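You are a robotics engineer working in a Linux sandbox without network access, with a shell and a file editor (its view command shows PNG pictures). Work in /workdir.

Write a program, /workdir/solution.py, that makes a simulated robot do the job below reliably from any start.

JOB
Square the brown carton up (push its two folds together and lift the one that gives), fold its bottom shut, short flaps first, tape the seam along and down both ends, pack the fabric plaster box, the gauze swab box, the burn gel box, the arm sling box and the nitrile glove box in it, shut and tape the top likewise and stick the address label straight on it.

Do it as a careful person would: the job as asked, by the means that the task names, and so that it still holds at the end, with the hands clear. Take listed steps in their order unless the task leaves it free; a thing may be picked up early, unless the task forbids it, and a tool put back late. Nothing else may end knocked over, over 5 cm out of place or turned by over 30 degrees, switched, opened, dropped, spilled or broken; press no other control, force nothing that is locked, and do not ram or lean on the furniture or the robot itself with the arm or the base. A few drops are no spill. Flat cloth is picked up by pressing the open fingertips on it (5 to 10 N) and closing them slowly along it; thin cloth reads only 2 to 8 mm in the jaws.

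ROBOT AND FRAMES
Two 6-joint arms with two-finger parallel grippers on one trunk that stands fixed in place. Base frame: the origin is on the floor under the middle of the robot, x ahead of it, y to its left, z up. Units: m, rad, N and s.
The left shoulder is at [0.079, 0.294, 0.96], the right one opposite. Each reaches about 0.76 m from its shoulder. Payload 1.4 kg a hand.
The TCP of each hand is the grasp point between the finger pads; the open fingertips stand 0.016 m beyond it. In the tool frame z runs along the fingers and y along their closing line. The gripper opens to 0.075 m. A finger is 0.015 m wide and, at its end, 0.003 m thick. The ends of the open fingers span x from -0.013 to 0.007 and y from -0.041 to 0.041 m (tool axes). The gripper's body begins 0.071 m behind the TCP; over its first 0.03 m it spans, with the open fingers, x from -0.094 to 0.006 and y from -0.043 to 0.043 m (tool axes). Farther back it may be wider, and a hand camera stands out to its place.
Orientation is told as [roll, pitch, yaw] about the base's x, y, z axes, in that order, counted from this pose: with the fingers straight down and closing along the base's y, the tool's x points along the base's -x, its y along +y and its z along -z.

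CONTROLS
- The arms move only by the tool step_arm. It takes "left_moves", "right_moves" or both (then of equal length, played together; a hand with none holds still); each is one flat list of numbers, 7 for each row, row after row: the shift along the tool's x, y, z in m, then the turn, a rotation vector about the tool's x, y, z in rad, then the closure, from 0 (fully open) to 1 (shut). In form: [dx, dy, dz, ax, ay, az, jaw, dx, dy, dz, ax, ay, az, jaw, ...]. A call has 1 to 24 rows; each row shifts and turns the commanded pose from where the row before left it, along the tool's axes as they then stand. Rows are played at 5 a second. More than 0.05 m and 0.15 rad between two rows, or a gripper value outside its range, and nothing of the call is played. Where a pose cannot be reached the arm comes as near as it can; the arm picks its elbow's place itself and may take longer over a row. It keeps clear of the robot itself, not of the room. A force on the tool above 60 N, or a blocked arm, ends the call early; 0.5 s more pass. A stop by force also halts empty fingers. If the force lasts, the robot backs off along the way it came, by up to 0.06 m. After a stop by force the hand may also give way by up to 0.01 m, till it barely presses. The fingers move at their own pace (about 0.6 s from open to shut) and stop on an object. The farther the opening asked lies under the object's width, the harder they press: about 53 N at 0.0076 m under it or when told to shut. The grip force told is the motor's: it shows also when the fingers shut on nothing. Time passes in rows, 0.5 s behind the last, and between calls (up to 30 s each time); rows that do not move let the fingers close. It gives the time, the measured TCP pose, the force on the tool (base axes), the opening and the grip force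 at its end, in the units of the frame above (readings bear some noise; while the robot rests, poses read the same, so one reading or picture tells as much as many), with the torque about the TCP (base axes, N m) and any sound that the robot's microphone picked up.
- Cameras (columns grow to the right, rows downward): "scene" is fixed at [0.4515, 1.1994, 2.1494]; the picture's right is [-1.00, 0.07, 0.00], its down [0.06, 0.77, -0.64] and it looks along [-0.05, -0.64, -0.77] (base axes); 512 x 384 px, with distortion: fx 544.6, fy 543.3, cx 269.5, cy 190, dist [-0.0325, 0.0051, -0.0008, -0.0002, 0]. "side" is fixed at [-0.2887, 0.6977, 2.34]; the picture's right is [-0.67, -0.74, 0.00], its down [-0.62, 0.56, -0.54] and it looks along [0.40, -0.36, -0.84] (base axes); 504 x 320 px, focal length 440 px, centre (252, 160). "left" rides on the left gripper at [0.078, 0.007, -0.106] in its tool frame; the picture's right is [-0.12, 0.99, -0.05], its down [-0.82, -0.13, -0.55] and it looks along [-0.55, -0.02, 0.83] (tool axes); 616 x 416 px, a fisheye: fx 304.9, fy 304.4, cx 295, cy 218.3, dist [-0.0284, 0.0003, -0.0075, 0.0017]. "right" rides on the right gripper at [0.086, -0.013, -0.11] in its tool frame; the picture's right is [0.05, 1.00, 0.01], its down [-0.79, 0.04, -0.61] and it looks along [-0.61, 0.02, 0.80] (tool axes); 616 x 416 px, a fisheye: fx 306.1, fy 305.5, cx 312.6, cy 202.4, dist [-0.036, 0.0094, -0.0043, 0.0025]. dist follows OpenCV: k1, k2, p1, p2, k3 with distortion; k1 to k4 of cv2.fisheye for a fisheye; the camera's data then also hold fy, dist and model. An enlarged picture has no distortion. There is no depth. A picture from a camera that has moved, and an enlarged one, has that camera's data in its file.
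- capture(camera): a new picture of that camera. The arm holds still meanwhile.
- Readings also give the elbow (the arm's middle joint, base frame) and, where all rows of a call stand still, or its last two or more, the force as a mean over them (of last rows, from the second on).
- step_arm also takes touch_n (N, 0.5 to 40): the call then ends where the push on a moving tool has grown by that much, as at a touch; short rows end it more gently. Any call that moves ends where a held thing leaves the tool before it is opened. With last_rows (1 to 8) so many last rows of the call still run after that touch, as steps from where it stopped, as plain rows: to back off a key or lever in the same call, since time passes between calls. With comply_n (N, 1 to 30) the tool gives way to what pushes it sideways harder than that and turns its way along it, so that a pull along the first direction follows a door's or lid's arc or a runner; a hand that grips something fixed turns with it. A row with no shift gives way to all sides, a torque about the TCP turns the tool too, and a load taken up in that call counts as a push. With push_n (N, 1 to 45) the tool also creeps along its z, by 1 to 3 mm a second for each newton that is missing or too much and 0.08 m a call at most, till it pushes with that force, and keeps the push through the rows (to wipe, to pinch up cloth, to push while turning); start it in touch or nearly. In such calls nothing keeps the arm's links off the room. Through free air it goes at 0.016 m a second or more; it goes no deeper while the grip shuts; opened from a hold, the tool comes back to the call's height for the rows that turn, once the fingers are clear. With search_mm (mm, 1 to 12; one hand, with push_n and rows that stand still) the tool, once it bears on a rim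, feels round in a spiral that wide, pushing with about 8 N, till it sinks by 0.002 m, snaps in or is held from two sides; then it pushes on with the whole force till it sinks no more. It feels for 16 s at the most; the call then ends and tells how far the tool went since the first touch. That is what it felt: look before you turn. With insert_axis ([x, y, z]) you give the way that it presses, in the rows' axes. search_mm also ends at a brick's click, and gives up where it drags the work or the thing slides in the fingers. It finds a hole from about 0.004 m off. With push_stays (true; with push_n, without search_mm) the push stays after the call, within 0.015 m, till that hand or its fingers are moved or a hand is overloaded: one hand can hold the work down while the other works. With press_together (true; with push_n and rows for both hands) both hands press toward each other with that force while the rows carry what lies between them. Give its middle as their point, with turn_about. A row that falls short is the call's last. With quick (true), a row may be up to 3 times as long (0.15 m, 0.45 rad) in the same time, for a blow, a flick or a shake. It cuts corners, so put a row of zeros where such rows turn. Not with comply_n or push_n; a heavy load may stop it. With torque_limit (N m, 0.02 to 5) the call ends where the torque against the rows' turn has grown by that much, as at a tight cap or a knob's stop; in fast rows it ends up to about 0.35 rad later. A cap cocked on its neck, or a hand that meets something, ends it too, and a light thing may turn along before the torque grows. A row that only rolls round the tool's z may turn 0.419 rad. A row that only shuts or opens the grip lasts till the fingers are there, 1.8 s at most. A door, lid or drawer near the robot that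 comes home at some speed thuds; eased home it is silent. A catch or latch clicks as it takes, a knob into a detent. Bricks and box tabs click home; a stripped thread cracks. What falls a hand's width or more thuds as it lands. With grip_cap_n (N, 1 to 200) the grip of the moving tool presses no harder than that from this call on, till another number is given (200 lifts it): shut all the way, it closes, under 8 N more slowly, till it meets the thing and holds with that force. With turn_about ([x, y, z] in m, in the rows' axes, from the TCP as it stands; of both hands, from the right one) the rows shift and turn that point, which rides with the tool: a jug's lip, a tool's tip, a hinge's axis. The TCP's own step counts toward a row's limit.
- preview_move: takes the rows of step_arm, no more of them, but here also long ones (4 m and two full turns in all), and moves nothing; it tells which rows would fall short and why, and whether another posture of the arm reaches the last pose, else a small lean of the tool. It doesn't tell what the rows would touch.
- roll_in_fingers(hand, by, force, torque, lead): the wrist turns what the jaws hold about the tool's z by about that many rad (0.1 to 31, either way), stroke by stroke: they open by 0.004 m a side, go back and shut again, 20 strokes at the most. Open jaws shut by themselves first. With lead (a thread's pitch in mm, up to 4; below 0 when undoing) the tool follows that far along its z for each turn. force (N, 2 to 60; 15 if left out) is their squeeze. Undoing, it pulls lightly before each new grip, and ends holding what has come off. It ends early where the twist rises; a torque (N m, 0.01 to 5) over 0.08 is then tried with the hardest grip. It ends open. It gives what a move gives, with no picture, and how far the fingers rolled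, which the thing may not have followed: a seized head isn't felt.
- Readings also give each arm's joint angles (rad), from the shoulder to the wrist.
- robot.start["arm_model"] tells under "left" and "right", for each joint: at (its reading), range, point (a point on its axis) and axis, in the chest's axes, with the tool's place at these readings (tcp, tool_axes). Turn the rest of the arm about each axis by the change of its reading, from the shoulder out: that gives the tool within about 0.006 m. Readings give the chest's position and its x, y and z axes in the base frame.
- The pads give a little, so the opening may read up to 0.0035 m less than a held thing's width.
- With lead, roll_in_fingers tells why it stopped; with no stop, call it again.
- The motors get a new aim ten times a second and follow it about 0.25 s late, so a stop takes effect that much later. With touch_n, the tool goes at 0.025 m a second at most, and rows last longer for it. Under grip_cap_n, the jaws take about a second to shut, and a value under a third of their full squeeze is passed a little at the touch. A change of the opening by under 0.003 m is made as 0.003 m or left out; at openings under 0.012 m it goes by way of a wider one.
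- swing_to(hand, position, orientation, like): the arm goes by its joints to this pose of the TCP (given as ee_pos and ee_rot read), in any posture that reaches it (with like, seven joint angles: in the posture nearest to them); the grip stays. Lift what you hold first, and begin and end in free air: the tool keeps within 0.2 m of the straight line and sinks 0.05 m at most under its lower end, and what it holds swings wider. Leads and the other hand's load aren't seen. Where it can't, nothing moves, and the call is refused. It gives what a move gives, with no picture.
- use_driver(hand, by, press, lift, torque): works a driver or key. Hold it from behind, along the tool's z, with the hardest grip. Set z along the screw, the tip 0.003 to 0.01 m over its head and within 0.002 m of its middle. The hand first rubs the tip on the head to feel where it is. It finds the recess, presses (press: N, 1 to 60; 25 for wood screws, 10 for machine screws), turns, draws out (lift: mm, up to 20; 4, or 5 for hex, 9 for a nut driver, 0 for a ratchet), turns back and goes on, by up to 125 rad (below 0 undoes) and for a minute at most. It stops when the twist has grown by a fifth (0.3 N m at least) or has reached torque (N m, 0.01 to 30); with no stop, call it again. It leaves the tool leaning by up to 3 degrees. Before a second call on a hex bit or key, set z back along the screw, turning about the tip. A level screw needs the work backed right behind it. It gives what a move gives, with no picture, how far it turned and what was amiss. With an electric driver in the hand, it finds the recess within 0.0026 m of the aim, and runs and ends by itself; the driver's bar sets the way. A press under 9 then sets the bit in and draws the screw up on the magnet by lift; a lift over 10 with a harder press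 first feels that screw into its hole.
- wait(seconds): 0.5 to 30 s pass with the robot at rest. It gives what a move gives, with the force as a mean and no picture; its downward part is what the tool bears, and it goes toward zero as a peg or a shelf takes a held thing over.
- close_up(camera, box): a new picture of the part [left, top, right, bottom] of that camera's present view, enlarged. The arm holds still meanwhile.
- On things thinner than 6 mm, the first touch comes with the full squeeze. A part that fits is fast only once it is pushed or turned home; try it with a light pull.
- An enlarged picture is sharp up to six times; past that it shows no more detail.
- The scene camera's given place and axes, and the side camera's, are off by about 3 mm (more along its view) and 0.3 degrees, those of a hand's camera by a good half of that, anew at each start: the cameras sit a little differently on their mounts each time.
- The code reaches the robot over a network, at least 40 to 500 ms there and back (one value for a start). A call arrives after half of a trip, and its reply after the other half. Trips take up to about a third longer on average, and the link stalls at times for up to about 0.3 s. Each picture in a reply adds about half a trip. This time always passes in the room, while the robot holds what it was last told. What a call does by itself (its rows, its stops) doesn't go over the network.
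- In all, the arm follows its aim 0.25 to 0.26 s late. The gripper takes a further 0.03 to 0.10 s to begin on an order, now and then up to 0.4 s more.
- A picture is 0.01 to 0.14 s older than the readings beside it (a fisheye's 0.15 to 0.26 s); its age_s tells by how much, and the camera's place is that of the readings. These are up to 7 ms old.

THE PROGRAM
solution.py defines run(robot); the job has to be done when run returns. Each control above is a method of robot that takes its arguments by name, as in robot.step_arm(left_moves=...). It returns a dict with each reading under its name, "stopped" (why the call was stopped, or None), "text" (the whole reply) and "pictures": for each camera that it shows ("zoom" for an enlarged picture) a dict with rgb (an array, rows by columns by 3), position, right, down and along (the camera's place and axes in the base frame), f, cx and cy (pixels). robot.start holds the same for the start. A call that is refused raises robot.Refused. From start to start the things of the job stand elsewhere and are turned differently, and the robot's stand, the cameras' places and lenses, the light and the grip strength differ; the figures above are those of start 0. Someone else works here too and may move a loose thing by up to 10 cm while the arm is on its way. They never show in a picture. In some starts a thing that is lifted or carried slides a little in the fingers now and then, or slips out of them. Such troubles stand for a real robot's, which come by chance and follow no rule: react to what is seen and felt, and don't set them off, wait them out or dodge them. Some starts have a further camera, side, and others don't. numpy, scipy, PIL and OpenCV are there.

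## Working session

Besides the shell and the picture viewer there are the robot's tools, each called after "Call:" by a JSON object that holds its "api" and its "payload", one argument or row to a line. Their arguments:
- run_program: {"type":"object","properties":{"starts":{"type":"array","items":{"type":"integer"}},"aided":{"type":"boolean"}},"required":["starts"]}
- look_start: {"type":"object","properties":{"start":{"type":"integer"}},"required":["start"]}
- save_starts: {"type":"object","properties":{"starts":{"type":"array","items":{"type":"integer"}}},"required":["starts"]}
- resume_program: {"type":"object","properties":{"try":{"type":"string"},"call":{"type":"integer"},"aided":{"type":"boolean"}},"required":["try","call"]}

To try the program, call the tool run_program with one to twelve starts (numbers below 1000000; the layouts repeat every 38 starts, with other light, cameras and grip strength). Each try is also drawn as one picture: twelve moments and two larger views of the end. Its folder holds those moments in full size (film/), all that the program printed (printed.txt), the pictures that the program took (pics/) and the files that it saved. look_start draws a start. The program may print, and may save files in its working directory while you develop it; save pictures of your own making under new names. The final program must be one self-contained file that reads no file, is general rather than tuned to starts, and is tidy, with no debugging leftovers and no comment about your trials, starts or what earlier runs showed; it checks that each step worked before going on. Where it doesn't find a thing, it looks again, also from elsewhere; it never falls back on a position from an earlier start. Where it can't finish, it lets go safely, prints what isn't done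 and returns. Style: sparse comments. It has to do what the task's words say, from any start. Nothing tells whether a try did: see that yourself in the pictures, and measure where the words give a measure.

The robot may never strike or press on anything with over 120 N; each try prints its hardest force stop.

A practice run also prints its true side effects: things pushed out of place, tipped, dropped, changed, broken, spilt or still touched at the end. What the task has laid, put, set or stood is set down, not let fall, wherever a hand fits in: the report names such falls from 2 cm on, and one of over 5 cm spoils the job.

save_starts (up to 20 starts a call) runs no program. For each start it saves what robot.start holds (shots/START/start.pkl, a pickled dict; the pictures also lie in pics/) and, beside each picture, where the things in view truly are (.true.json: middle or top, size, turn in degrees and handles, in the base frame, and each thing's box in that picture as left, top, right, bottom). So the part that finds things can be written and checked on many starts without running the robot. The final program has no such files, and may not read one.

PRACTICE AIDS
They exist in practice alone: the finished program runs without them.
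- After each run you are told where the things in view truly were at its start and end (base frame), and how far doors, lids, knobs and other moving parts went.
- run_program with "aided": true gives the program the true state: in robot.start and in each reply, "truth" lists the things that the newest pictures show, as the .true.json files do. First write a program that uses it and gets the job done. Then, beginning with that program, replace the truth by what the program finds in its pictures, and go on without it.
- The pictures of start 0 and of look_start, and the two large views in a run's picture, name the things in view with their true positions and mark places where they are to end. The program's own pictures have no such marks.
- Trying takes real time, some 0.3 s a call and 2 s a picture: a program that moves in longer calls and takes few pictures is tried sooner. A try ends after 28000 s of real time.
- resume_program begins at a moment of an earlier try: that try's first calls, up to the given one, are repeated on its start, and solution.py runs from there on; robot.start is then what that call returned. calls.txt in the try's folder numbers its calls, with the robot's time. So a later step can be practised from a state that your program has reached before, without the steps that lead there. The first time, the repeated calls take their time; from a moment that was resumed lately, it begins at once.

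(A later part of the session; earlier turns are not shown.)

Call:
{"api": "run_program", "payload": {
  "starts": [305,308,312,316,321,324,327,332,337],
  "aided": true
}}

```text
start 305: the program ran to its end; ended at 2070 s after 1120 calls; force stops 0; side effects: none; picture: runs/148_start305/film.png
truly, at the start (base frame, m): brown carton middle [0.449, -0.013, 0.733], turned -83.0 degrees; fabric plaster box middle [0.444, -0.491, 0.743], turned -47.0 degrees; brown carton inside top [0.405, -0.018, 0.809], turned -83.0 degrees; gauze swab box middle [0.507, 0.26, 0.749], turned -18.0 degrees; burn gel box middle [0.377, 0.138, 0.745], turned -113.0 degrees; arm sling box middle [0.62, -0.474, 0.745], turned 102.0 degrees; nitrile glove box middle [0.371, 0.323, 0.746], turned -136.0 degrees; address label middle [0.621, 0.225, 0.806], turned -75.0 degrees; brown carton right bottom flap middle [0.386, -0.207, 0.735], turned to -0.0 degrees (shut 90.0, open 0.0); brown carton back bottom flap middle [0.378, -0.172, 0.742], turned to 0.0 degrees (shut 90.0, open 0.0); red tape gun middle [0.537, -0.319, 0.76], turned -4.0 degrees; brown carton back wall middle [0.466, -0.162, 0.742], turned to 178.0 degrees (shut 90.0, open 0.0)
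truly, at the end (base frame, m): brown carton middle [0.539, -0.035, 0.783], turned -38.0 degrees; address label middle [0.471, -0.124, 0.836], turned -127.0 degrees
truly, parts that move: brown carton right bottom flap turns from 90 (shut) to 0 (open) degrees: -0 at the start, -0 to 152.5 on the way, 89.7 at the end; brown carton back bottom flap turns from 90 (shut) to 0 (open) degrees: 0 at the start, -12.9 to 90.4 on the way, 90 at the end; brown carton back wall turns from 90 (shut) to 0 (open) degrees: 178 at the start, 45 to 178 on the way, 90.6 at the end; brown carton right wall turns from 90 (shut) to 0 (open) degrees: 2 at the start, 2 to 92.5 on the way, 89.4 at the end; brown carton left bottom flap turns from 90 (shut) to 0 (open) degrees: 0 at the start, 0 to 136.6 on the way, 89.7 at the end; brown carton left wall turns from 90 (shut) to 0 (open) degrees: 2 at the start, 2 to 135 on the way, 89.4 at the end; brown carton left top flap turns from 90 (shut) to 0 (open) degrees: 0 at the start, 0 to 118.1 on the way, 89.8 at the end; brown carton front bottom flap turns from 90 (shut) to 0 (open) degrees: 0 at the start, 0 to 90.3 on the way, 90 at the end
trouble: a move was stopped: stopped in row 6 (right hand): the held thing left the tool; the commanded pose is now the measured one
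  1078 play:222<travel:149<hover:176<lay:76<bring:183<return_gun:142<persist:
DONE 1120 calls 2886 s 346 MB

start 308: the program ran to its end; ended at 2029 s after 1212 calls; force stops 0; side effects: none; picture: runs/148_start308/film.png
truly, at the start (base frame, m): brown carton middle [0.399, 0.068, 0.748], turned -91.0 degrees; fabric plaster box middle [0.258, 0.229, 0.759], turned 97.0 degrees; brown carton inside top [0.354, 0.069, 0.825], turned -91.0 degrees; gauze swab box middle [0.282, -0.409, 0.765], turned 115.0 degrees; burn gel box middle [0.331, 0.382, 0.761], turned -41.0 degrees; arm sling box middle [0.424, 0.222, 0.761], turned -150.0 degrees; nitrile glove box middle [0.502, -0.455, 0.762], turned 55.0 degrees; address label middle [0.531, 0.31, 0.821], turned -91.0 degrees; brown carton left bottom flap middle [0.315, 0.105, 0.754], turned to 0.0 degrees (shut 90.0, open 0.0); brown carton left wall middle [0.4, 0.103, 0.754], turned to 2.0 degrees (shut 90.0, open 0.0); brown carton front bottom flap middle [0.31, 0.07, 0.748], turned to 0.0 degrees (shut 90.0, open 0.0); red tape gun middle [0.412, -0.28, 0.775], turned 10.0 degrees; brown carton left top flap middle [0.484, 0.101, 0.754], turned to 0.0 degrees (shut 90.0, open 0.0); label feeder middle [0.566, 0.309, 0.784], turned -91.0 degrees; brown carton front top flap middle [0.487, 0.066, 0.748], turned to 0.0 degrees (shut 90.0, open 0.0); brown carton back bottom flap middle [0.306, -0.079, 0.757], turned to 0.0 degrees (shut 90.0, open 0.0)
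truly, at the end (base frame, m): brown carton middle [0.453, 0.002, 0.798], turned -66.0 degrees; fabric plaster box middle [0.383, -0.092, 0.766], turned -57.0 degrees; gauze swab box middle [0.435, -0.049, 0.772], turned -55.0 degrees; burn gel box middle [0.416, -0.008, 0.802], turned 107.0 degrees; arm sling box middle [0.403, 0.034, 0.768], turned -73.0 degrees; nitrile glove box middle [0.376, -0.072, 0.794], turned 105.0 degrees; address label middle [0.419, -0.018, 0.851], turned -156.0 degrees; brown carton left wall middle [0.338, 0.071, 0.799], turned to 88.1 degrees (shut 90.0, open 0.0); red tape gun middle [0.413, -0.284, 0.775], turned 9.0 degrees; brown carton left top flap middle [0.355, 0.037, 0.845], turned to 89.9 degrees (shut 90.0, open 0.0); label feeder middle [0.566, 0.309, 0.784], turned -91.0 degrees
truly, parts that move: brown carton left bottom flap turns from 90 (shut) to 0 (open) degrees: 0 at the start, 0 to 145.2 on the way, 89.7 at the end; brown carton left wall turns from 90 (shut) to 0 (open) degrees: 2 at the start, 2 to 135 on the way, 88.1 at the end; brown carton front bottom flap turns from 90 (shut) to 0 (open) degrees: 0 at the start, 0 to 90.2 on the way, 90 at the end; brown carton left top flap turns from 90 (shut) to 0 (open) degrees: 0 at the start, 0 to 114.3 on the way, 89.9 at the end; brown carton front top flap turns from 90 (shut) to 0 (open) degrees: 0 at the start, -1.1 to 90.3 on the way, 90.2 at the end; brown carton back bottom flap turns from 90 (shut) to 0 (open) degrees: 0 at the start, -16.2 to 90.3 on the way, 90 at the end; brown carton right bottom flap turns from 90 (shut) to 0 (open) degrees: -0 at the start, -0 to 127.8 on the way, 89.7 at the end; brown carton right wall turns from 90 (shut) to 0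 (open) degrees: 2 at the start, 2 to 92.5 on the way, 88.1 at the end
trouble: a pose was out of reach
  562 play:225<withdraw:187<stand_up:194<stand:223<persist:29
DONE 1212 calls 2968 s 383 MB

start 312: the program ran to its end; ended at 1831 s after 1109 calls; force stops 0; side effects: none; picture: runs/148_start312/film.png
truly, at the start (base frame, m): brown carton middle [0.467, 0.027, 0.748], turned -87.0 degrees; fabric plaster box middle [0.604, -0.509, 0.759], turned 144.0 degrees; brown carton inside top [0.423, 0.025, 0.825], turned -87.0 degrees; gauze swab box middle [0.694, -0.484, 0.765], turned -92.0 degrees; burn gel box middle [0.388, 0.255, 0.761], turned 44.0 degrees; arm sling box middle [0.472, 0.37, 0.761], turned 14.0 degrees; nitrile glove box middle [0.511, 0.288, 0.762], turned -165.0 degrees; address label middle [0.616, 0.324, 0.822], turned -79.0 degrees; brown carton right bottom flap middle [0.391, -0.162, 0.751], turned to -0.0 degrees (shut 90.0, open 0.0); brown carton back bottom flap middle [0.385, -0.127, 0.758], turned to 0.0 degrees (shut 90.0, open 0.0); brown carton right wall middle [0.476, -0.158, 0.751], turned to 2.0 degrees (shut 90.0, open 0.0); red tape gun middle [0.604, -0.306, 0.776], turned 36.0 degrees; brown carton back wall middle [0.474, -0.123, 0.758], turned to 178.0 degrees (shut 90.0, open 0.0)
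truly, at the end (base frame, m): brown carton middle [0.541, 0.049, 0.799], turned -34.0 degrees; fabric plaster box middle [0.529, -0.058, 0.795], turned -41.0 degrees; brown carton inside top [0.498, -0.015, 0.755], turned -34.0 degrees; gauze swab box middle [0.561, -0.006, 0.773], turned 159.0 degrees; burn gel box middle [0.475, 0.043, 0.768], turned 138.0 degrees; arm sling box middle [0.53, -0.073, 0.768], turned 154.0 degrees; nitrile glove box middle [0.513, 0.021, 0.801], turned -29.0 degrees; address label middle [0.481, -0.044, 0.852], turned -123.0 degrees
truly, parts that move: brown carton right bottom flap turns from 90 (shut) to 0 (open) degrees: -0 at the start, -0 to 131.9 on the way, 89.7 at the end; brown carton back bottom flap turns from 90 (shut) to 0 (open) degrees: 0 at the start, -9.3 to 90.3 on the way, 90 at the end; brown carton right wall turns from 90 (shut) to 0 (open) degrees: 2 at the start, 2 to 135 on the way, 89.1 at the end; brown carton back wall turns from 90 (shut) to 0 (open) degrees: 178 at the start, 45 to 178 on the way, 90.9 at the end; brown carton left bottom flap turns from 90 (shut) to 0 (open) degrees: 0 at the start, 0 to 140.2 on the way, 89.7 at the end; brown carton left wall turns from 90 (shut) to 0 (open) degrees: 2 at the start, 2 to 135 on the way, 89.1 at the end; brown carton front bottom flap turns from 90 (shut) to 0 (open) degrees: 0 at the start, 0 to 90.3 on the way, 90 at the end; brown carton left top flap turns from 90 (shut) to 0 (open) degrees: 0 at the start, 0 to 115.4 on the way, 89.9 at the end
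DONE 1109 calls 2595 s 347 MB

start 316: the program ran to its end; ended at 2167 s after 1151 calls; force stops 0; side effects: none; picture: runs/148_start316/film.png
truly, at the start (base frame, m): fabric plaster box middle [0.394, 0.32, 0.751], turned -65.0 degrees; brown carton inside top [0.354, 0.132, 0.817], turned -89.0 degrees; gauze swab box middle [0.28, 0.381, 0.757], turned -82.0 degrees; burn gel box middle [0.476, -0.346, 0.753], turned -29.0 degrees; arm sling box middle [0.301, 0.284, 0.753], turned 32.0 degrees; nitrile glove box middle [0.397, -0.385, 0.754], turned -120.0 degrees; address label middle [0.519, 0.381, 0.813], turned -89.0 degrees; brown carton left bottom flap middle [0.313, 0.166, 0.746], turned to 0.0 degrees (shut 90.0, open 0.0); brown carton left wall middle [0.398, 0.168, 0.746], turned to 2.0 degrees (shut 90.0, open 0.0); brown carton front bottom flap middle [0.31, 0.131, 0.74], turned to 0.0 degrees (shut 90.0, open 0.0); brown carton left top flap middle [0.483, 0.17, 0.746], turned to 0.0 degrees (shut 90.0, open 0.0); brown carton front top flap middle [0.488, 0.135, 0.74], turned to 0.0 degrees (shut 90.0, open 0.0); red tape gun middle [0.442, -0.216, 0.767], turned -15.0 degrees; brown carton back bottom flap middle [0.314, -0.019, 0.749], turned to 0.0 degrees (shut 90.0, open 0.0); brown carton back wall middle [0.402, -0.017, 0.749], turned to 178.0 degrees (shut 90.0, open 0.0); label feeder middle [0.554, 0.382, 0.776], turned -89.0 degrees
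truly, at the end (base frame, m): fabric plaster box middle [0.383, 0.008, 0.787], turned 113.0 degrees; brown carton inside top [0.38, 0.062, 0.746], turned -59.0 degrees; gauze swab box middle [0.439, 0.05, 0.764], turned 128.0 degrees; burn gel box middle [0.386, 0.127, 0.76], turned 121.0 degrees; arm sling box middle [0.388, 0.002, 0.76], turned 111.0 degrees; nitrile glove box middle [0.412, 0.086, 0.794], turned -56.0 degrees; address label middle [0.415, 0.083, 0.843], turned -149.0 degrees; brown carton left wall middle [0.323, 0.155, 0.791], turned to 87.7 degrees (shut 90.0, open 0.0); brown carton left top flap middle [0.344, 0.124, 0.837], turned to 89.8 degrees (shut 90.0, open 0.0)
truly, parts that move: brown carton left bottom flap turns from 90 (shut) to 0 (open) degrees: 0 at the start, 0 to 135.9 on the way, 89.7 at the end; brown carton left wall turns from 90 (shut) to 0 (open) degrees: 2 at the start, 2 to 135 on the way, 87.7 at the end; brown carton front bottom flap turns from 90 (shut) to 0 (open) degrees: 0 at the start, 0 to 90.3 on the way, 90 at the end; brown carton left top flap turns from 90 (shut) to 0 (open) degrees: 0 at the start, 0 to 113.8 on the way, 89.8 at the end; brown carton front top flap turns from 90 (shut) to 0 (open) degrees: 0 at the start, -0.3 to 90.2 on the way, 90.1 at the end; brown carton back bottom flap turns from 90 (shut) to 0 (open) degrees: 0 at the start, -16.4 to 90.3 on the way, 90 at the end; brown carton back wall turns from 90 (shut) to 0 (open) degrees: 178 at the start, 45 to 178 on the way, 92.3 at the end; brown carton right bottom flap turns from 90 (shut) to 0 (open) degrees: -0 at the start, -0 to 136.2 on the way, 89.7 at the end
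trouble: the arm sling box was not gripped
  110 take:53<relay:140<put_aside:165<passes:89<make_room:113<persist:29
DONE 1151 calls 3037 s 393 MB

start 321: the program ran to its end; ended at 1764 s after 1088 calls; force stops 0; side effects: none; picture: runs/148_start321/film.png
truly, at the start (base frame, m): brown carton middle [0.366, 0.037, 0.737], turned -86.0 degrees; fabric plaster box middle [0.272, 0.215, 0.748], turned 75.0 degrees; brown carton inside top [0.321, 0.034, 0.813], turned -86.0 degrees; gauze swab box middle [0.395, 0.201, 0.754], turned -91.0 degrees; burn gel box middle [0.427, 0.323, 0.75], turned -50.0 degrees; arm sling box middle [0.29, -0.506, 0.75], turned -83.0 degrees; nitrile glove box middle [0.509, -0.522, 0.751], turned -20.0 degrees; address label middle [0.522, 0.248, 0.81], turned -90.0 degrees; brown carton left bottom flap middle [0.278, 0.066, 0.743], turned to 0.0 degrees (shut 90.0, open 0.0); brown carton left wall middle [0.363, 0.072, 0.743], turned to 2.0 degrees (shut 90.0, open 0.0); brown carton front bottom flap middle [0.277, 0.031, 0.737], turned to 0.0 degrees (shut 90.0, open 0.0); brown carton left top flap middle [0.448, 0.078, 0.743], turned to 0.0 degrees (shut 90.0, open 0.0); brown carton front top flap middle [0.454, 0.043, 0.737], turned to 0.0 degrees (shut 90.0, open 0.0); red tape gun middle [0.417, -0.356, 0.764], turned 9.0 degrees; brown carton back bottom flap middle [0.288, -0.119, 0.746], turned to 0.0 degrees (shut 90.0, open 0.0); brown carton back wall middle [0.376, -0.113, 0.746], turned to 178.0 degrees (shut 90.0, open 0.0)
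truly, at the end (base frame, m): brown carton middle [0.473, -0.082, 0.787], turned -56.0 degrees; fabric plaster box middle [0.415, -0.062, 0.755], turned 116.0 degrees; brown carton inside top [0.409, -0.125, 0.743], turned -56.0 degrees; gauze swab box middle [0.471, -0.142, 0.763], turned 126.0 degrees; burn gel box middle [0.417, -0.181, 0.789], turned 116.0 degrees; arm sling box middle [0.436, -0.096, 0.789], turned 131.0 degrees; nitrile glove box middle [0.411, -0.183, 0.758], turned 116.0 degrees; address label middle [0.445, -0.106, 0.84], turned -145.0 degrees; red tape gun middle [0.418, -0.355, 0.764], turned 9.0 degrees; brown carton back wall middle [0.349, -0.173, 0.787], turned to 92.3 degrees (shut 90.0, open 0.0)
truly, parts that move: brown carton left bottom flap turns from 90 (shut) to 0 (open) degrees: 0 at the start, 0 to 135.7 on the way, 89.7 at the end; brown carton left wall turns from 90 (shut) to 0 (open) degrees: 2 at the start, 2 to 135 on the way, 87.7 at the end; brown carton front bottom flap turns from 90 (shut) to 0 (open) degrees: 0 at the start, 0 to 90.3 on the way, 90 at the end; brown carton left top flap turns from 90 (shut) to 0 (open) degrees: 0 at the start, 0 to 117 on the way, 89.9 at the end; brown carton front top flap turns from 90 (shut) to 0 (open) degrees: 0 at the start, -1.2 to 90.3 on the way, 90.2 at the end; brown carton back bottom flap turns from 90 (shut) to 0 (open) degrees: 0 at the start, -25.9 to 90.3 on the way, 90 at the end; brown carton back wall turns from 90 (shut) to 0 (open) degrees: 178 at the start, 45 to 178 on the way, 92.3 at the end; brown carton right bottom flap turns from 90 (shut) to 0 (open) degrees: -0 at the start, -0 to 152.7 on the way, 89.7 at the end
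trouble: the arm sling box is no longer where it was
  76 confirm:183<take:48<relay:140<put_aside:165<passes:89<make_room:113<pe
DONE 1088 calls 2612 s 384 MB

start 324: the program ran to its end; ended at 1895 s after 1025 calls; force stops 0; side effects: none; picture: runs/148_start324/film.png
truly, at the start (base frame, m): brown carton middle [0.451, 0.09, 0.741], turned -80.0 degrees; fabric plaster box middle [0.328, 0.355, 0.752], turned 76.0 degrees; brown carton inside top [0.407, 0.082, 0.818], turned -80.0 degrees; gauze swab box middle [0.419, 0.36, 0.758], turned -13.0 degrees; burn gel box middle [0.325, 0.24, 0.754], turned 37.0 degrees; arm sling box middle [0.569, -0.364, 0.754], turned 16.0 degrees; nitrile glove box middle [0.451, -0.45, 0.755], turned -163.0 degrees; address label middle [0.532, 0.353, 0.814], turned -80.0 degrees; brown carton left bottom flap middle [0.361, 0.109, 0.748], turned to 0.0 degrees (shut 90.0, open 0.0); brown carton left wall middle [0.444, 0.124, 0.748], turned to 2.0 degrees (shut 90.0, open 0.0); label feeder middle [0.566, 0.359, 0.777], turned -80.0 degrees; brown carton front bottom flap middle [0.363, 0.074, 0.741], turned to 0.0 degrees (shut 90.0, open 0.0); brown carton left top flap middle [0.528, 0.139, 0.748], turned to 0.0 degrees (shut 90.0, open 0.0); brown carton front top flap middle [0.538, 0.105, 0.741], turned to 0.0 degrees (shut 90.0, open 0.0); red tape gun middle [0.55, -0.26, 0.768], turned 9.0 degrees; brown carton back bottom flap middle [0.39, -0.074, 0.75], turned to 0.0 degrees (shut 90.0, open 0.0)
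truly, at the end (base frame, m): brown carton middle [0.531, -0.02, 0.792], turned -40.0 degrees; fabric plaster box middle [0.501, -0.133, 0.759], turned 132.0 degrees; brown carton inside top [0.482, -0.079, 0.747], turned -40.0 degrees; gauze swab box middle [0.545, -0.076, 0.766], turned 143.0 degrees; burn gel box middle [0.463, -0.021, 0.761], turned 131.0 degrees; arm sling box middle [0.503, -0.041, 0.793], turned 146.0 degrees; nitrile glove box middle [0.494, -0.122, 0.787], turned -48.0 degrees; address label middle [0.46, -0.111, 0.844], turned -130.0 degrees
truly, parts that move: brown carton left bottom flap turns from 90 (shut) to 0 (open) degrees: 0 at the start, 0 to 146.9 on the way, 89.7 at the end; brown carton left wall turns from 90 (shut) to 0 (open) degrees: 2 at the start, 2 to 135 on the way, 88.5 at the end; brown carton front bottom flap turns from 90 (shut) to 0 (open) degrees: 0 at the start, 0 to 90.3 on the way, 90 at the end; brown carton left top flap turns from 90 (shut) to 0 (open) degrees: 0 at the start, -0.2 to 116 on the way, 89.9 at the end; brown carton front top flap turns from 90 (shut) to 0 (open) degrees: 0 at the start, 0 to 90.3 on the way, 90.2 at the end; brown carton back bottom flap turns from 90 (shut) to 0 (open) degrees: 0 at the start, -12.4 to 90.3 on the way, 90 at the end; brown carton right bottom flap turns from 90 (shut) to 0 (open) degrees: -0 at the start, -0 to 146.5 on the way, 89.9 at the end; brown carton right wall turns from 90 (shut) to 0 (open) degrees: 2 at the start, 2 to 92.5 on the way, 88.5 at the end
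DONE 1025 calls 2621 s 348 MB

start 327: the program ran to its end; ended at 1885 s after 1135 calls; force stops 0; side effects: none; picture: runs/148_start327/film.png
truly, at the start (base frame, m): brown carton middle [0.382, 0.077, 0.739], turned -76.0 degrees; fabric plaster box middle [0.336, 0.285, 0.75], turned -122.0 degrees; brown carton inside top [0.338, 0.066, 0.815], turned -76.0 degrees; gauze swab box middle [0.668, -0.348, 0.755], turned 32.0 degrees; burn gel box middle [0.296, 0.414, 0.752], turned -166.0 degrees; arm sling box middle [0.399, 0.373, 0.752], turned -89.0 degrees; nitrile glove box middle [0.437, -0.415, 0.753], turned -80.0 degrees; address label middle [0.498, 0.399, 0.812], turned -96.0 degrees; brown carton back bottom flap middle [0.332, -0.09, 0.748], turned to 0.0 degrees (shut 90.0, open 0.0); brown carton front bottom flap middle [0.296, 0.055, 0.739], turned to 0.0 degrees (shut 90.0, open 0.0); brown carton left bottom flap middle [0.291, 0.09, 0.745], turned to 0.0 degrees (shut 90.0, open 0.0); brown carton back wall middle [0.419, -0.068, 0.748], turned to 178.0 degrees (shut 90.0, open 0.0); brown carton left wall middle [0.373, 0.111, 0.745], turned to 2.0 degrees (shut 90.0, open 0.0); brown carton back top flap middle [0.505, -0.046, 0.748], turned to 0.0 degrees (shut 90.0, open 0.0); brown carton front top flap middle [0.468, 0.099, 0.739], turned to 0.0 degrees (shut 90.0, open 0.0); brown carton left top flap middle [0.455, 0.132, 0.745], turned to 0.0 degrees (shut 90.0, open 0.0)
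truly, at the end (base frame, m): brown carton middle [0.483, 0.047, 0.789], turned -57.0 degrees; fabric plaster box middle [0.425, -0.054, 0.757], turned -65.0 degrees; brown carton inside top [0.419, 0.005, 0.745], turned -57.0 degrees; gauze swab box middle [0.476, -0.009, 0.763], turned 132.0 degrees; burn gel box middle [0.422, -0.053, 0.784], turned -63.0 degrees; arm sling box middle [0.446, 0.032, 0.793], turned 123.0 degrees; nitrile glove box middle [0.424, 0.065, 0.76], turned 125.0 degrees; address label middle [0.455, 0.026, 0.842], turned -146.0 degrees; label feeder middle [0.533, 0.395, 0.774], turned -96.0 degrees
truly, parts that move: brown carton back bottom flap turns from 90 (shut) to 0 (open) degrees: 0 at the start, -16.4 to 90.3 on the way, 90 at the end; brown carton front bottom flap turns from 90 (shut) to 0 (open) degrees: 0 at the start, 0 to 90.3 on the way, 90 at the end; brown carton left bottom flap turns from 90 (shut) to 0 (open) degrees: 0 at the start, 0 to 144.6 on the way, 89.7 at the end; brown carton back wall turns from 90 (shut) to 0 (open) degrees: 178 at the start, 45 to 178 on the way, 91.1 at the end; brown carton left wall turns from 90 (shut) to 0 (open) degrees: 2 at the start, 2 to 135 on the way, 88.9 at the end; brown carton back top flap turns from 90 (shut) to 0 (open) degrees: 0 at the start, -7.5 to 90.3 on the way, 90.1 at the end; brown carton front top flap turns from 90 (shut) to 0 (open) degrees: 0 at the start, -1.8 to 90.3 on the way, 90.2 at the end; brown carton left top flap turns from 90 (shut) to 0 (open) degrees: 0 at the start, 0 to 113 on the way, 89.9 at the end
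DONE 1135 calls 2791 s 382 MB

start 332: the program ran to its end; ended at 1683 s after 1004 calls; force stops 0; side effects: none; picture: runs/148_start332/film.png
truly, at the start (base frame, m): brown carton middle [0.436, -0.022, 0.746], turned -102.0 degrees; fabric plaster box middle [0.361, 0.235, 0.757], turned 24.0 degrees; brown carton inside top [0.392, -0.013, 0.823], turned -102.0 degrees; gauze swab box middle [0.469, 0.2, 0.763], turned -37.0 degrees; burn gel box middle [0.441, -0.578, 0.759], turned 6.0 degrees; arm sling box middle [0.514, 0.274, 0.759], turned -77.0 degrees; nitrile glove box middle [0.218, -0.527, 0.76], turned -171.0 degrees; address label middle [0.611, 0.191, 0.82], turned -102.0 degrees; red tape gun middle [0.396, -0.362, 0.774], turned -20.0 degrees; brown carton right bottom flap middle [0.314, -0.185, 0.749], turned to -0.0 degrees (shut 90.0, open 0.0); brown carton right wall middle [0.397, -0.203, 0.749], turned to 2.0 degrees (shut 90.0, open 0.0); brown carton back bottom flap middle [0.317, -0.15, 0.756], turned to 0.0 degrees (shut 90.0, open 0.0); brown carton back wall middle [0.404, -0.169, 0.756], turned to 178.0 degrees (shut 90.0, open 0.0); brown carton back top flap middle [0.491, -0.187, 0.756], turned to 0.0 degrees (shut 90.0, open 0.0)
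truly, at the end (base frame, m): brown carton middle [0.472, -0.059, 0.797], turned -50.0 degrees; brown carton inside top [0.414, -0.109, 0.753], turned -50.0 degrees; gauze swab box middle [0.476, -0.115, 0.771], turned 138.0 degrees; burn gel box middle [0.436, -0.082, 0.796], turned 137.0 degrees; arm sling box middle [0.425, -0.163, 0.766], turned 130.0 degrees; nitrile glove box middle [0.416, -0.156, 0.795], turned -58.0 degrees; address label middle [0.444, -0.089, 0.85], turned -140.0 degrees; red tape gun middle [0.398, -0.363, 0.774], turned -20.0 degrees; brown carton back wall middle [0.357, -0.162, 0.797], turned to 91.6 degrees (shut 90.0, open 0.0); brown carton back top flap middle [0.387, -0.137, 0.848], turned to 90.1 degrees (shut 90.0, open 0.0)
truly, parts that move: brown carton right bottom flap turns from 90 (shut) to 0 (open) degrees: -0 at the start, -0 to 149.4 on the way, 89.7 at the end; brown carton right wall turns from 90 (shut) to 0 (open) degrees: 2 at the start, 2 to 135 on the way, 88.4 at the end; brown carton back bottom flap turns from 90 (shut) to 0 (open) degrees: 0 at the start, -12 to 90.3 on the way, 90 at the end; brown carton back wall turns from 90 (shut) to 0 (open) degrees: 178 at the start, 45 to 178 on the way, 91.6 at the end; brown carton back top flap turns from 90 (shut) to 0 (open) degrees: 0 at the start, -10.6 to 90.3 on the way, 90.1 at the end; brown carton front bottom flap turns from 90 (shut) to 0 (open) degrees: 0 at the start, 0 to 90.3 on the way, 90 at the end; brown carton left bottom flap turns from 90 (shut) to 0 (open) degrees: 0 at the start, 0 to 136.6 on the way, 89.7 at the end; brown carton left wall turns from 90 (shut) to 0 (open) degrees: 2 at the start, 2 to 135 on the way, 88.4 at the end
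trouble: the left arm finds no free way
  690 travel:155<hover:176<press_short_flaps:59<fold_short_flaps:81<persist:
DONE 1004 calls 2524 s 351 MB

start 337: the program ran to its end; ended at 2114 s after 1128 calls; force stops 0; side effects: none; picture: runs/148_start337/film.png
truly, at the start (base frame, m): brown carton middle [0.418, -0.03, 0.749], turned -96.0 degrees; fabric plaster box middle [0.413, 0.238, 0.76], turned 52.0 degrees; brown carton inside top [0.374, -0.025, 0.826], turned -96.0 degrees; gauze swab box middle [0.488, -0.535, 0.766], turned -67.0 degrees; burn gel box middle [0.501, 0.316, 0.762], turned 159.0 degrees; arm sling box middle [0.512, 0.19, 0.762], turned -2.0 degrees; nitrile glove box middle [0.262, -0.494, 0.763], turned 91.0 degrees; address label middle [0.638, 0.149, 0.822], turned -68.0 degrees; red tape gun middle [0.407, -0.371, 0.776], turned -9.0 degrees; brown carton right bottom flap middle [0.315, -0.205, 0.752], turned to -0.0 degrees (shut 90.0, open 0.0); brown carton right wall middle [0.4, -0.214, 0.752], turned to 2.0 degrees (shut 90.0, open 0.0); brown carton back bottom flap middle [0.315, -0.17, 0.758], turned to 0.0 degrees (shut 90.0, open 0.0); brown carton back wall middle [0.403, -0.179, 0.758], turned to 178.0 degrees (shut 90.0, open 0.0); brown carton back top flap middle [0.492, -0.188, 0.758], turned to 0.0 degrees (shut 90.0, open 0.0)
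truly, at the end (base frame, m): brown carton middle [0.499, 0.066, 0.8], turned -38.0 degrees; address label middle [0.423, -0.023, 0.853], turned -127.0 degrees; red tape gun middle [0.407, -0.374, 0.776], turned -9.0 degrees
truly, parts that move: brown carton right bottom flap turns from 90 (shut) to 0 (open) degrees: -0 at the start, -0 to 137.6 on the way, 89.8 at the end; brown carton right wall turns from 90 (shut) to 0 (open) degrees: 2 at the start, 2 to 135 on the way, 89.1 at the end; brown carton back bottom flap turns from 90 (shut) to 0 (open) degrees: 0 at the start, -12.1 to 90.3 on the way, 90 at the end; brown carton back wall turns from 90 (shut) to 0 (open) degrees: 178 at the start, 45 to 178 on the way, 90.9 at the end; brown carton back top flap turns from 90 (shut) to 0 (open) degrees: 0 at the start, -6.7 to 90.3 on the way, 90.2 at the end; brown carton front bottom flap turns from 90 (shut) to 0 (open) degrees: 0 at the start, 0 to 90.3 on the way, 90 at the end; brown carton left bottom flap turns from 90 (shut) to 0 (open) degrees: 0 at the start, 0 to 140.9 on the way, 89.7 at the end; brown carton left wall turns from 90 (shut) to 0 (open) degrees: 2 at the start, 2 to 135 on the way, 89.1 at the end
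trouble: there is no room to take the label
  1003 plan_label:32<take_label:41<persist:29
trouble: a pose was out of reach
  1069 play:225<withdraw:187<stick_label:76<persist:29
DONE 1128 calls 2878 s 331 MB
```

```bash
cd /workdir && ls dev/ && ls runs/148_start337 | grep -v ck_ | head -20 && ls runs/148_start337/film && for s in 305 308 312 316 321 324 327 332 337; do echo "$s: $(grep -c TROUBLE runs/148_start$s/log.txt) $(grep ' roll ' runs/148_start$s/log.txt | tr '\n' ';' | cut -c1-260)"; done
```

```text
__pycache__
an.py
an2.py
ba.py
benches.pkl
benches.py
build.sh
data.py
dry
ed.py
kin.py
layouts.py
lib.py
main.py
mot.py
py
rips.py
sol
solt
sq.py
t.py
t1.py
t2.py
t3.py
t_cal.py
t_cal2.py
t_dry.py
t_limbs.py
t_map.py
t_see.py
t_stat.py
t_stat2.py
t_survey.py
t_tape.py
tru
up.py
who
x_fold.py
x_gun.py
x_label.py
x_pack.py
x_short.py
x_sq.py
x_tape.py
x_tape1.py
calls.txt
film
film.png
fit
log.txt
pics
printed.txt
s_1004_scene.png
s_1070_scene.png
solution.py
true.txt
views.pkl
who.txt
00_0s.png
01_43s.png
02_117s.png
03_193s.png
04_304s.png
05_473s.png
06_774s.png
07_956s.png
08_1188s.png
09_1461s.png
10_1805s.png
11_2114s.png
305: 1 347 roll 0 True 7 calls off [ 4 -3  0];357 roll 1 True 8 calls off [ 4 -3  0];381 roll 1 True 20 calls off [ 4 -3  5];401 roll 2 True 7 calls off [0 0 5];929 roll 0 True 7 calls off [ 6 -5  0];939 roll 1 True 9 calls off [ 6 -5  1];963 roll 1 True 20 calls off
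308: 1 387 roll 0 True 7 calls off [ 6 -4  0];399 roll 1 True 8 calls off [ 6 -4 -1];423 roll 1 True 20 calls off [ 6 -4  3];443 roll 2 True 7 calls off [0 0 3];1013 roll 0 True 7 calls off [ 3 -3  0];1022 roll 1 True 7 calls off [ 3 -3  1];1047 roll 1 True 21 calls 
312: 0 396 roll 0 True 6 calls off [ 5 -3  0];406 roll 1 True 8 calls off [ 5 -3  0];429 roll 1 True 20 calls off [ 5 -3  5];447 roll 2 True 8 calls off [ 3 -2  5];946 roll 0 True 7 calls off [ 2 -1  0];956 roll 1 True 9 calls off [ 2 -1  0];979 roll 1 True 20 calls 
316: 1 450 roll 0 True 7 calls off [ 3 -2  0];462 roll 1 True 8 calls off [ 3 -2  0];486 roll 1 True 20 calls off [ 3 -2  2];510 roll 2 True 12 calls off [-2  1  2];969 roll 0 True 7 calls off [ 2 -3  0];977 roll 1 True 7 calls off [ 2 -3  2];1002 roll 1 True 21 call
321: 1 411 roll 0 True 7 calls off [ 2 -1  0];421 roll 1 True 8 calls off [ 2 -1  2];444 roll 1 True 19 calls off [ 2 -1  1];461 roll 2 True 7 calls off [-5  3  1];928 roll 0 True 7 calls off [ 4 -5  0];939 roll 1 True 7 calls off [ 4 -5  1];964 roll 1 True 21 calls 
324: 0 353 roll 0 True 7 calls off [ 3 -2  0];362 roll 1 True 8 calls off [ 3 -2  1];386 roll 1 True 20 calls off [ 3 -2  5];404 roll 2 True 8 calls off [-3  1  5];853 roll 0 True 7 calls off [ 3 -2  0];862 roll 1 True 7 calls off [ 3 -2  0];887 roll 1 True 21 calls 
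327: 0 348 roll 0 True 7 calls off [ 5 -3  0];359 roll 1 True 8 calls off [ 5 -3  1];383 roll 1 True 20 calls off [ 5 -3  3];401 roll 2 True 7 calls off [0 0 3];919 roll 0 True 7 calls off [ 8 -6  0];929 roll 1 True 9 calls off [ 8 -6  1];953 roll 1 True 20 calls off
332: 1 336 roll 0 True 7 calls off [ 2 -2  0];347 roll 1 True 8 calls off [ 2 -2 -1];370 roll 1 True 19 calls off [ 2 -2  1];386 roll 2 True 7 calls off [-1  1  1];846 roll 0 True 7 calls off [ 2 -2  0];857 roll 1 True 9 calls off [ 2 -2  2];881 roll 1 True 20 calls 
337: 2 352 roll 0 True 7 calls off [ 5 -4  0];362 roll 1 True 8 calls off [ 5 -4  3];386 roll 1 True 20 calls off [ 5 -4  6];406 roll 2 True 7 calls off [0 0 6];874 roll 0 True 7 calls off [ 9 -4  0];885 roll 1 True 9 calls off [ 9 -4  1];909 roll 1 True 20 calls off
```

```bash
cd /workdir && cat src/70_tape.py src/80_label.py
```

```text
# ---------------------------------------------------------------- taping

TAB, PIN = 0.05, 16.0
ASIDE = vec(1.2, 0.6, 1.2, 1.1, 0, 0)
FIRST_SLANT, LAST_SLANT, CUT_SLANT = rad(-6), rad(54), rad(30)


def gun_at(mouth, along, up, slant):
    """The gun's pose for a place of its roller."""
    return pose(mouth.place(along, 0, up), aim(-mouth.out, dipped(-mouth.along, FLAT - slant))) @ pose(-ROLLER)


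def on_face(face, place, lift=0.0):
    """The roller's place and the gun's slant on one of the three faces, so far along the tape from the middle of the top."""
    lift += ROLLER_RADIUS
    along, up = ((-HALF - lift, place + HALF), (place, lift), (HALF + lift, HALF - place))[face]
    return along, up, np.interp(place, (-0.07, 0.09), (FIRST_SLANT, LAST_SLANT))


def gun_stations(mouth):
    """Poses of the gun along its run: three while the left hand holds the flaps, then one, then three while it braces the carton."""
    return np.array([gun_at(mouth, *station) for station in (
        on_face(0, -HALF - TAB, 0.04), on_face(1, 0.012 - HALF), on_face(1, -0.04), (HALF + 0.008, 0.016, LAST_SLANT),
        on_face(2, HALF + 0.01, 0.004), on_face(2, HALF + TAB), (HALF + 0.016, -TAB, CUT_SLANT + 0.07))])


def with_gun(rig, stations, hold):
    return [Cluster(np.vstack([rig.right.obstacle(T @ hold, GUN.size[1]).balls, placed(T, GUN.balls())])) for T in stations]


def taping_costs(rig, mouth, room):
    costs = grasp_costs(rig, GUN, gun_stations(mouth), room + [rig.left.obstacle(rig.left.tool(ASIDE))], GUN.size[1]).max(axis=0)
    holds = GUN.holds()[0]
    costs[0] = costs[:, (holds[:, 0, 0] < 0.9) | (holds[:, 0, 2] < -0.1)] = 1e4
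    return costs + 3 * holds[:, 0, 2]


def flap_holding_axes(mouth):
    return aim(dipped(-mouth.along, 1.05), mouth.along)


def bracing_pose(rig, mouth, hold, room):
    """How the left hand can pin the carton down with both fingertips, beside the gun, and at what cost."""
    spots = np.array(list(product((0, 0.03, 0.055, 0.075), (0.03, 0.04, 0.05))))
    axes = (turn(Z, np.arange(40) * np.pi / 20)[:, None] @ DOWN @ turn(Y, rad(vec(-39, -30, -20, 0, 20, 30, 38)))).reshape(-1, 3, 3)
    T = np.vstack([touching(mouth.place(*spot, 0.002), axes) for spot in spots])
    left, stations, out = rig.left, gun_stations(mouth)[4:], np.repeat(spots[:, 1], len(axes))
    cost = unease(left, T, room + TRUNK + with_gun(rig, stations, hold) + mouth.carton.blocks(*mouth.flaps()), STRADDLE, 0.025)
    cost += 20 * (out - 0.03) + 100 * (out + STRADDLE / 2 * np.abs(T[:, :3, 1] @ mouth.out) > 0.072)

    # The robot keeps the arms' ordered postures apart, and under load these are nearer each other than the true ones.
    q = left.joints(T[cost < 100])[0] + left.torques(left.joints(T[cost.argmin()])[0], TIP, -PIN * Z) / STIFFNESS
    raised = [rig.right.obstacle(shifted(station, 0.045 * Z) @ hold, GUN.size[1]) for station in stations]
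    tight = 1 - left.clearance(feasible(q, cost.min(), "hold the carton"), raised, STRADDLE, 0.04) / 0.04
    T, cost = T[cost < 100], cost[cost < 100] + 5 * tight ** 2
    return Aim(T[cost.argmin()], None, -PIN * np.interp(tight[cost.argmin()], (0.7, 1.1), (1, 0.65)) * Z), cost.min()


def check_taping(rig, mouth, room, most):
    costs = taping_costs(rig, mouth, room)[1]
    hold = feasible(GUN.holds()[0][costs.argmin()], costs.min(), "tape the carton")
    holding = touching(mouth.place(0.04), flap_holding_axes(mouth))
    feasible(None, unease(rig.left, holding[None], room + with_gun(rig, gun_stations(mouth)[:3], hold), 0.05)[0], "hold the flaps")
    feasible(None, 100 / most * bracing_pose(rig, mouth, hold, room)[1], "hold the carton with ease")


class Strip:
    """A run of the tape gun over a carton's seam: up the right end, along the top and down the left end."""

    def __init__(self, rig, mouth):
        self.rig, self.hand, self.mouth = rig, rig.right, mouth
        self.roller = at(inv(self.hand.hold), ROLLER)
        self.normals = (-mouth.along, Z, mouth.along)
        self.off, self.extra = np.zeros(3), np.zeros(3)

    def aim(self, along, up, slant, push=0.0):
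        return Aim(shifted(gun_at(self.mouth, along, up, slant), self.off) @ self.hand.hold, 0, self.extra + push, self.roller)

    def on(self, face, place, force=0.0, lift=0.0):
        return self.aim(*on_face(face, place, lift), -force * self.normals[face])

    def go(self, *aims, speed=0.03):
        """Where the left hand bears on the carton, it takes up the roller's sideways push."""
        ways, left = {self.hand: aims}, self.rig.left
        if left.goal.push.any():
            ways[left] = [replace(left.goal, push=left.goal.push - (goal.push - self.hand.goal.push) * (0.8, 0.8, 0)) for goal in aims]
        self.rig.move(ways, speed, 0.3)

    def hover(self, *aims):
        self.extra = np.zeros(3)
        self.go(*[replace(goal, push=self.extra) for goal in (self.hand.goal, *aims)], speed=0.04)
        self.rig.settle(self.hand, 0.002, self.roller)

    def press(self, face, place, force):
        """Roll to a place, easing off if caught on an edge. Tells whether tape came off the roll."""
        normal = self.normals[face]
        self.go(self.on(face, place, force))
        lacking = self.hand.lacking()
        self.extra = self.extra + 0.5 * (lacking - normal * (lacking @ normal))
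        self.extra *= 2.5 / max(norm(self.extra), 2.5)
        self.off = self.off - 0.7 * normal * (self.hand.miss @ normal)
        if norm(self.off) > 0.03:
            raise Failed("the carton gives way to the roller")
        if abs(self.hand.miss @ np.cross(normal, self.mouth.out)) > 0.01:
            self.hover(self.on(face, place + 0.003, lift=0.003))
        return self.rig.hears("rip")

    def roll(self, face, start, end, force, near=0.016):
        """Lay tape along a face till near an end; where it stops coming off the roll, go back and press harder."""
        place, tries = start, 0
        self.laid = start if self.press(face, start, force / 2) else start - 0.005
        while tries < 4:
            if self.press(face, place, force + (0.7, 1.2, 0.7)[face] * tries):
                self.laid = place
            if end - self.laid < near:
                return True
            if place == end or place - self.laid > 0.028:
                tries += 1
                place = max(self.laid, start - 0.003 * tries)
            else:
                place = min(end, place + (0.006 if end - place < 0.04 else 0.009))
        return False

    def cut(self):
        """Tip the gun on to its blade with a light touch, so that the roller lays no more, and press till the tape parts."""
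        steps = [(slant, 1.5) for slant in np.linspace(LAST_SLANT, CUT_SLANT, 4)] + [(CUT_SLANT - 0.03 * k, 3 + 0.8 * k) for k in range(7)]
        for slant, force in steps:
            self.go(self.aim(HALF + ROLLER_RADIUS, -TAB, slant, -force * self.mouth.along))
            parted = self.rig.hears("snap")
            if parted:
                break
        self.extra = np.zeros(3)
        self.rig.move({self.hand: [self.aim(HALF + 0.022, -TAB, slant)], self.rig.left: [self.rig.left.goal.T]})
        return parted


def hold_long_flaps(rig, bench):
    """Bring both long flaps down between the left hand's fingertips, and keep them there."""
    mouth, left = Mouth(bench.carton), rig.left
    flaps, aims = mouth.flaps(mouth.near, mouth.far), []

    def spots(share, radius=0.053):
        frames = [mouth.carton.flap(*flap, share * FLAT + (1 - share) * mouth.carton.folds[flap])[0] for flap in flaps]
        return np.array([at(T, (0, CARD / 2, radius)) for T in frames])

    for share in (*np.linspace(0, 1, 7), 1):
        near, far = spots(share)
        axes = turn(mouth.along, np.arcsin(unit(near - far)[2])) @ flap_holding_axes(mouth)
        aims.append(Aim(touching((near + far) / 2 + 0.04 * mouth.along, axes), min(OPEN_WIDTH, norm(far - near)), -PIN * (0.1 + 0.9 * share) * Z))
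    above = Aim(shifted(aims[0].T, np.mean(spots(0, FLAP) - spots(0), axis=0) + 0.01 * Z), OPEN_WIDTH)
    reach(rig, left, above.T, bench.room(), OPEN_WIDTH, way=Z)
    seen = bench.confirm(mouth.carton).T @ inv(mouth.carton.T)
    above, *aims = (replace(goal, T=seen @ goal.T) for goal in (above, *aims))
    rig.lead({left: [above, *aims]}, 4, True)
    shut = Mouth(bench.carton).folded(FLAT, FLAT, FLAT)
    bench.note(bench.glance(shut, bench.carton, spread=mouth.doubt(0.005, 0.02)) or shut)
    if min(bench.gauge(flaps)) < 1.1:
        rig.go(left, *[Aim(goal.T, goal.gap) for goal in aims[::-1]], above, speed=0.04)
        raise Failed("a long flap is not held down")
    return Mouth(bench.note(Mouth(bench.carton).folded(FLAT, FLAT, FLAT)))


def brace(rig, bench):
    goal, _ = bracing_pose(rig, Mouth(bench.carton), rig.right.hold, bench.room(Carton))
    reach(rig, rig.left, shifted(goal.T, 0.008 * Z), bench.room() + [rig.right.obstacle()], STRADDLE)
    rig.lead({rig.left: [replace(goal, push=-3 * Z), goal]}, 3, True)


def let_go_of_top(rig, bench, way):
    rig.go(rig.left, rig.left.goal.T)
    withdraw(rig, rig.left, bench.room() + [rig.right.obstacle()], way=way)
    return passes(travel, rig, rig.left, rig.left.tool(ASIDE), bench.room())


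def lay_strip(rig, bench):
    costs = taping_costs(rig, Mouth(bench.carton), bench.room(Carton, GUN))
    fetch(rig, bench, GUN, feasible(costs, costs.min(), "tape the carton"))
    travel(rig, rig.right, gun_stations(Mouth(bench.carton))[0] @ rig.right.hold, bench.room())
    rig.settle(rig.right, 0.002)
    if bench.see_held(rig.right) > 0.12:
        raise Failed("the tape gun has turned in the fingers")
    mouth = hold_long_flaps(rig, bench)
    strip = Strip(rig, mouth)
    strip.hover(strip.on(0, -HALF - TAB, lift=0.004))
    if not strip.roll(0, -HALF - TAB, -HALF - 0.008, 5):
        raise Failed("the tape does not take")
    strip.hover(strip.aim(-HALF - 0.014, 0.008, FIRST_SLANT), strip.aim(-HALF - 0.006, 0.017, FIRST_SLANT),
                strip.on(1, 0.017 - HALF, lift=0.004))
    laid = [strip.roll(1, 0.017 - HALF, -0.036, 6, 0.027)]
    feasible(None, 100 * (not let_go_of_top(rig, bench, Z + mouth.along)), "take the left hand off the seam")
    laid.append(strip.roll(1, strip.laid + 0.005, HALF - 0.009, 7))
    strip.hover(strip.on(1, HALF - 0.011, lift=0.004), strip.aim(HALF + 0.008, 0.016, LAST_SLANT),
                strip.aim(HALF + 0.019, 0.006, LAST_SLANT), strip.on(2, HALF + 0.014, lift=0.004))
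    brace(rig, bench)
    laid += [strip.roll(2, HALF + 0.014, HALF + TAB, 5), strip.cut()]
    if all(laid):
        bench.note(mouth.carton.sealed(mouth.end))
    let_go_of_top(rig, bench, Z + mouth.out)
    withdraw(rig, rig.right, bench.room(), way=Z + 0.6 * mouth.along)


def tape_seam(rig, bench, ground, by_way_of):
    mouth = Mouth(bench.carton)
    if mouth.end not in bench.carton.taped:
        if not (passes(check_taping, rig, Mouth(mouth.folded(FLAT, FLAT, FLAT)), bench.room(Carton, GUN), 100)
                or passes(draw_again, rig, bench, ground)):
            slide(rig, bench, lambda grounds: 100 * effort(grounds, by_way_of))
            draw_again(rig, bench, ground)
        lay_strip(rig, bench)
        put_back(rig, bench, rig.right, TAPING_GRASPS)
    sprung = replace(Mouth(bench.carton).folded(1.45, 0.85, 0.6), taped=bench.carton.taped - {mouth.end})
    if mouth.end not in bench.find(bench.carton, sprung).taped:
        raise Failed("the tape did not take all along the seam")


# ---------------------------------------------------------------- the label

LABEL_PITCH = 0.35


def label_over(place, hold, up, back=0.0):
    """The tool's pose that holds the label over its place, far end down."""
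    return shifted(turned(place @ hold, at(place, hold[:3, 3]), place[:3, 1], LABEL_PITCH), up * Z - back * place[:3, 0])


def pressing_pose(hand, bench, spots, obstacles=()):
    """One pose for shut fingertips that suits all the spots on the carton's top."""
    mouth, axes = Mouth(bench.carton), facing(-Z, 0.9)
    around = [*bench.room(Carton), *TRUNK, *mouth.carton.blocks(*mouth.flaps()), *obstacles]
    cost = sum(unease(hand, touching(spot, axes), around, 0) for spot in spots) + 3 * axes[:, 2, 2]
    return feasible(axes[cost.argmin()], cost.min(), "press the label on")


def plan_label(rig, bench, mouth):
    """The hand, its hold, how far it bends the label's free end up, and the label's place: lengthwise in the middle of a long flap."""
    feeder, room = bench.things[FEEDER.name], bench.room(Carton, FEEDER) + mouth.carton.blocks()
    places = [pose(mouth.place(0, out), aim(Z, way * mouth.along)) for out, way in product((-0.039, 0.039), (-1, 1))]
    over = np.array([label_over(place, pose(-0.045 * X), 0.012) @ pose(0.045 * X) for place in places])
    pitches = vec(0.1, 0.25, 0.4, 0.55)
    bends = turned(pose(), -0.016 * X, Y, pitches)
    taking = sum(grasp_costs(rig, LABEL, feeder.T @ pose(off) @ bends, room + eased(feeder.blocks()[1:], 0.008))
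                 for off in (0 * X, -0.035 * X, vec(-0.05, 0, 0.04))) / 3
    taking = np.where(taking > 33, 1e4, taking + 6 * pitches[:, None, None] ** 2)
    costs = grasp_costs(rig, LABEL, over, room + feeder.blocks(), 0.008) + taking.min(axis=0)
    k, hand, hold = feasible(least(costs), costs.min(), "take the label")
    return rig.hands[hand], LABEL.holds()[0][hold], bends[taking[:, hand, hold].argmin()], places[k]


def take_label(rig, bench):
    feeder, plan = bench.things[FEEDER.name], partial(plan_label, rig, bench)
    if not passes(plan, Mouth(bench.find(bench.carton))):
        start = swivel(rig, bench).ground()
        slide(rig, bench, lambda grounds: 25 * effort(grounds, start), (), plan)
    hand, hold, bend, place = plan(Mouth(bench.carton))
    bench.label = inv(bench.carton.T) @ place
    make_way(rig, rig.other(hand), bench.room())
    travel(rig, hand, feeder.T @ pose((-0.035, 0, 0.06)) @ bend @ hold, bench.room(), LABEL.opening)
    T = bench.confirm(feeder).T
    rig.go(hand, T @ pose(-0.035 * X) @ bend @ hold, T @ bend @ hold, speed=0.05)
    rig.settle(hand, 0.001)
    rig.grip(hand, 0)
    hand.carry(replace(LABEL, T=T), inv(T @ bend) @ hand.T)
    rig.go(hand, *T @ pose([(-0.015, 0, 0.012), (-0.05, 0, 0.04), (-0.055, 0, 0.08)]) @ bend @ hold, speed=0.025)
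    if bench.glance(feeder, wariness=0.9):
        hand.carry()
        raise Failed("the label did not come off the feeder")


def pin_label(rig, bench, hand, spot):
    T = touching(spot, pressing_pose(hand, bench, [spot], [rig.other(hand).obstacle()]))
    reach(rig, hand, shifted(T, 0.015 * Z), bench.room(), 0, way=Z)
    rig.go(hand, Aim(T, 0, -6 * Z), speed=0.03, rest=2)


def stick_label(rig, bench):
    """Lay the label on, far end first. The other hand pins it there while the fingers come off its glue."""
    hand, other = sorted(rig.hands, key=lambda hand: hand.thing is None)
    if not hand.thing:
        return
    travel(rig, hand, label_over(bench.carton.T @ bench.label, hand.hold, 0.08, -0.017), bench.room())
    place, hold = bench.find(bench.carton).T @ bench.label, hand.hold
    rig.go(hand, label_over(place, hold, 0.06, -0.017), speed=0.04)
    rig.settle(hand)
    rig.go(hand, *[label_over(place, hold, *step) for step in ((0.05, -0.017), (0.03, -0.006), (0.012, -0.001))], speed=0.02)
    hand.carry()
    passes(pin_label, rig, bench, other, at(place, 0.02 * X), but=Failed)
    rig.grip(hand, 0.008)
    rig.go(hand, label_over(place, hold, 0.012, 0.015), label_over(place, hold, 0.015, 0.04), speed=0.02)
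    withdraw(rig, hand, bench.room(), way=Z - place[:3, 0])
    rig.go(other, other.goal.T, shifted(other.goal.T, 0.015 * Z), speed=0.04)
    withdraw(rig, other, bench.room() + [hand.obstacle()], way=Z + place[:3, 0])


def press_label(rig, bench):
    """Dab the label down all over; wiping would drag the carton along."""
    place = bench.carton.T @ bench.label
    spots = at(place, [(x, y, 0) for x, y in ((0, 0), (-0.032, 0), (-0.036, 0.02), (-0.036, -0.02), (0.036, -0.02), (0.036, 0.02))])
    hand = min(rig.hands, key=lambda hand: norm(hand.base - place[:3, 3]))
    stand_clear(rig, bench)
    poses = touching(spots, pressing_pose(hand, bench, spots[2:]))
    reach(rig, hand, shifted(poses[0], 0.015 * Z), bench.room(), 0, way=Z)
    for T in poses:
        rig.go(hand, shifted(T, 0.012 * Z), T, *[Aim(T, 0, -9 * Z)] * 3, T, shifted(T, 0.012 * Z), speed=0.04)
    withdraw(rig, hand, bench.room(), way=Z)
    stand_clear(rig, bench)
    place = bench.find(bench.carton).T @ bench.label
    label = bench.glance(replace(LABEL, T=shifted(place, 0.0015 * Z)))
    if not label or apart(label.T, place)[1] > rad(6):
        raise Failed("the label is not seen to lie straight on the carton")
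```

```bash
cd /workdir && ls runs/148_start337/pics | tail -8; tail -4 runs/148_start337/log.txt | cut -c1-160; cat dev/up.py; grep -n "" runs/148_start337/calls.txt | tail -3 | cut -c1-200
```

```text
923_zoom.json
923_zoom.png
924_zoom.json
924_zoom.png
925_zoom.json
925_zoom.png
926_zoom.json
926_zoom.png
== 21 put the tape gun back call 1102 t=2071 real 2834 cpu 242
1107 SEE tape gu confirm:181<take:48 scri 62/80 d 1,3,0/0 ERR [-2  2  5]/0 tilt0
1118 SEE tape gu see_held:198<lay:77 sc 64/66 d 1,2,2/-1 ERR [-4  5  5]/0 tilt1
== 22 take the hands away call 1127 t=2110 real 2875 cpu 243
import sys, cv2, numpy as np
# up.py out scale cols file[:l,t,r,b] ...
out=sys.argv[1]; sc=float(sys.argv[2]); cols=int(sys.argv[3])
ims=[]
for a in sys.argv[4:]:
    if ':' in a:
        f,b=a.split(':'); l,t,r,bb=map(int,b.split(',')); im=cv2.imread(f)[t:bb,l:r]
    else: f=a; im=cv2.imread(a)
    im=cv2.resize(im,None,fx=sc,fy=sc,interpolation=cv2.INTER_CUBIC if sc>=1 else cv2.INTER_AREA)
    lab=f.split('/'); lab=(lab[-3] if len(lab)>2 else '')+'/'+lab[-1][:-4]
    cv2.putText(im,lab,(3,12),0,0.4,(0,255,255),1)
    ims.append(im)
h=max(i.shape[0] for i in ims); w=max(i.shape[1] for i in ims)
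rows=(len(ims)+cols-1)//cols
M=np.zeros((rows*h,cols*w,3),np.uint8)
for k,i in enumerate(ims):
    M[(k//cols)*h:(k//cols)*h+i.shape[0],(k%cols)*w:(k%cols)*w+i.shape[1]]=i
cv2.imwrite(out,M)
1126:1126 2108.3 s step_arm
1127:1127 2110.1 s step_arm
1128:1128 2113.8 s step_arm
```

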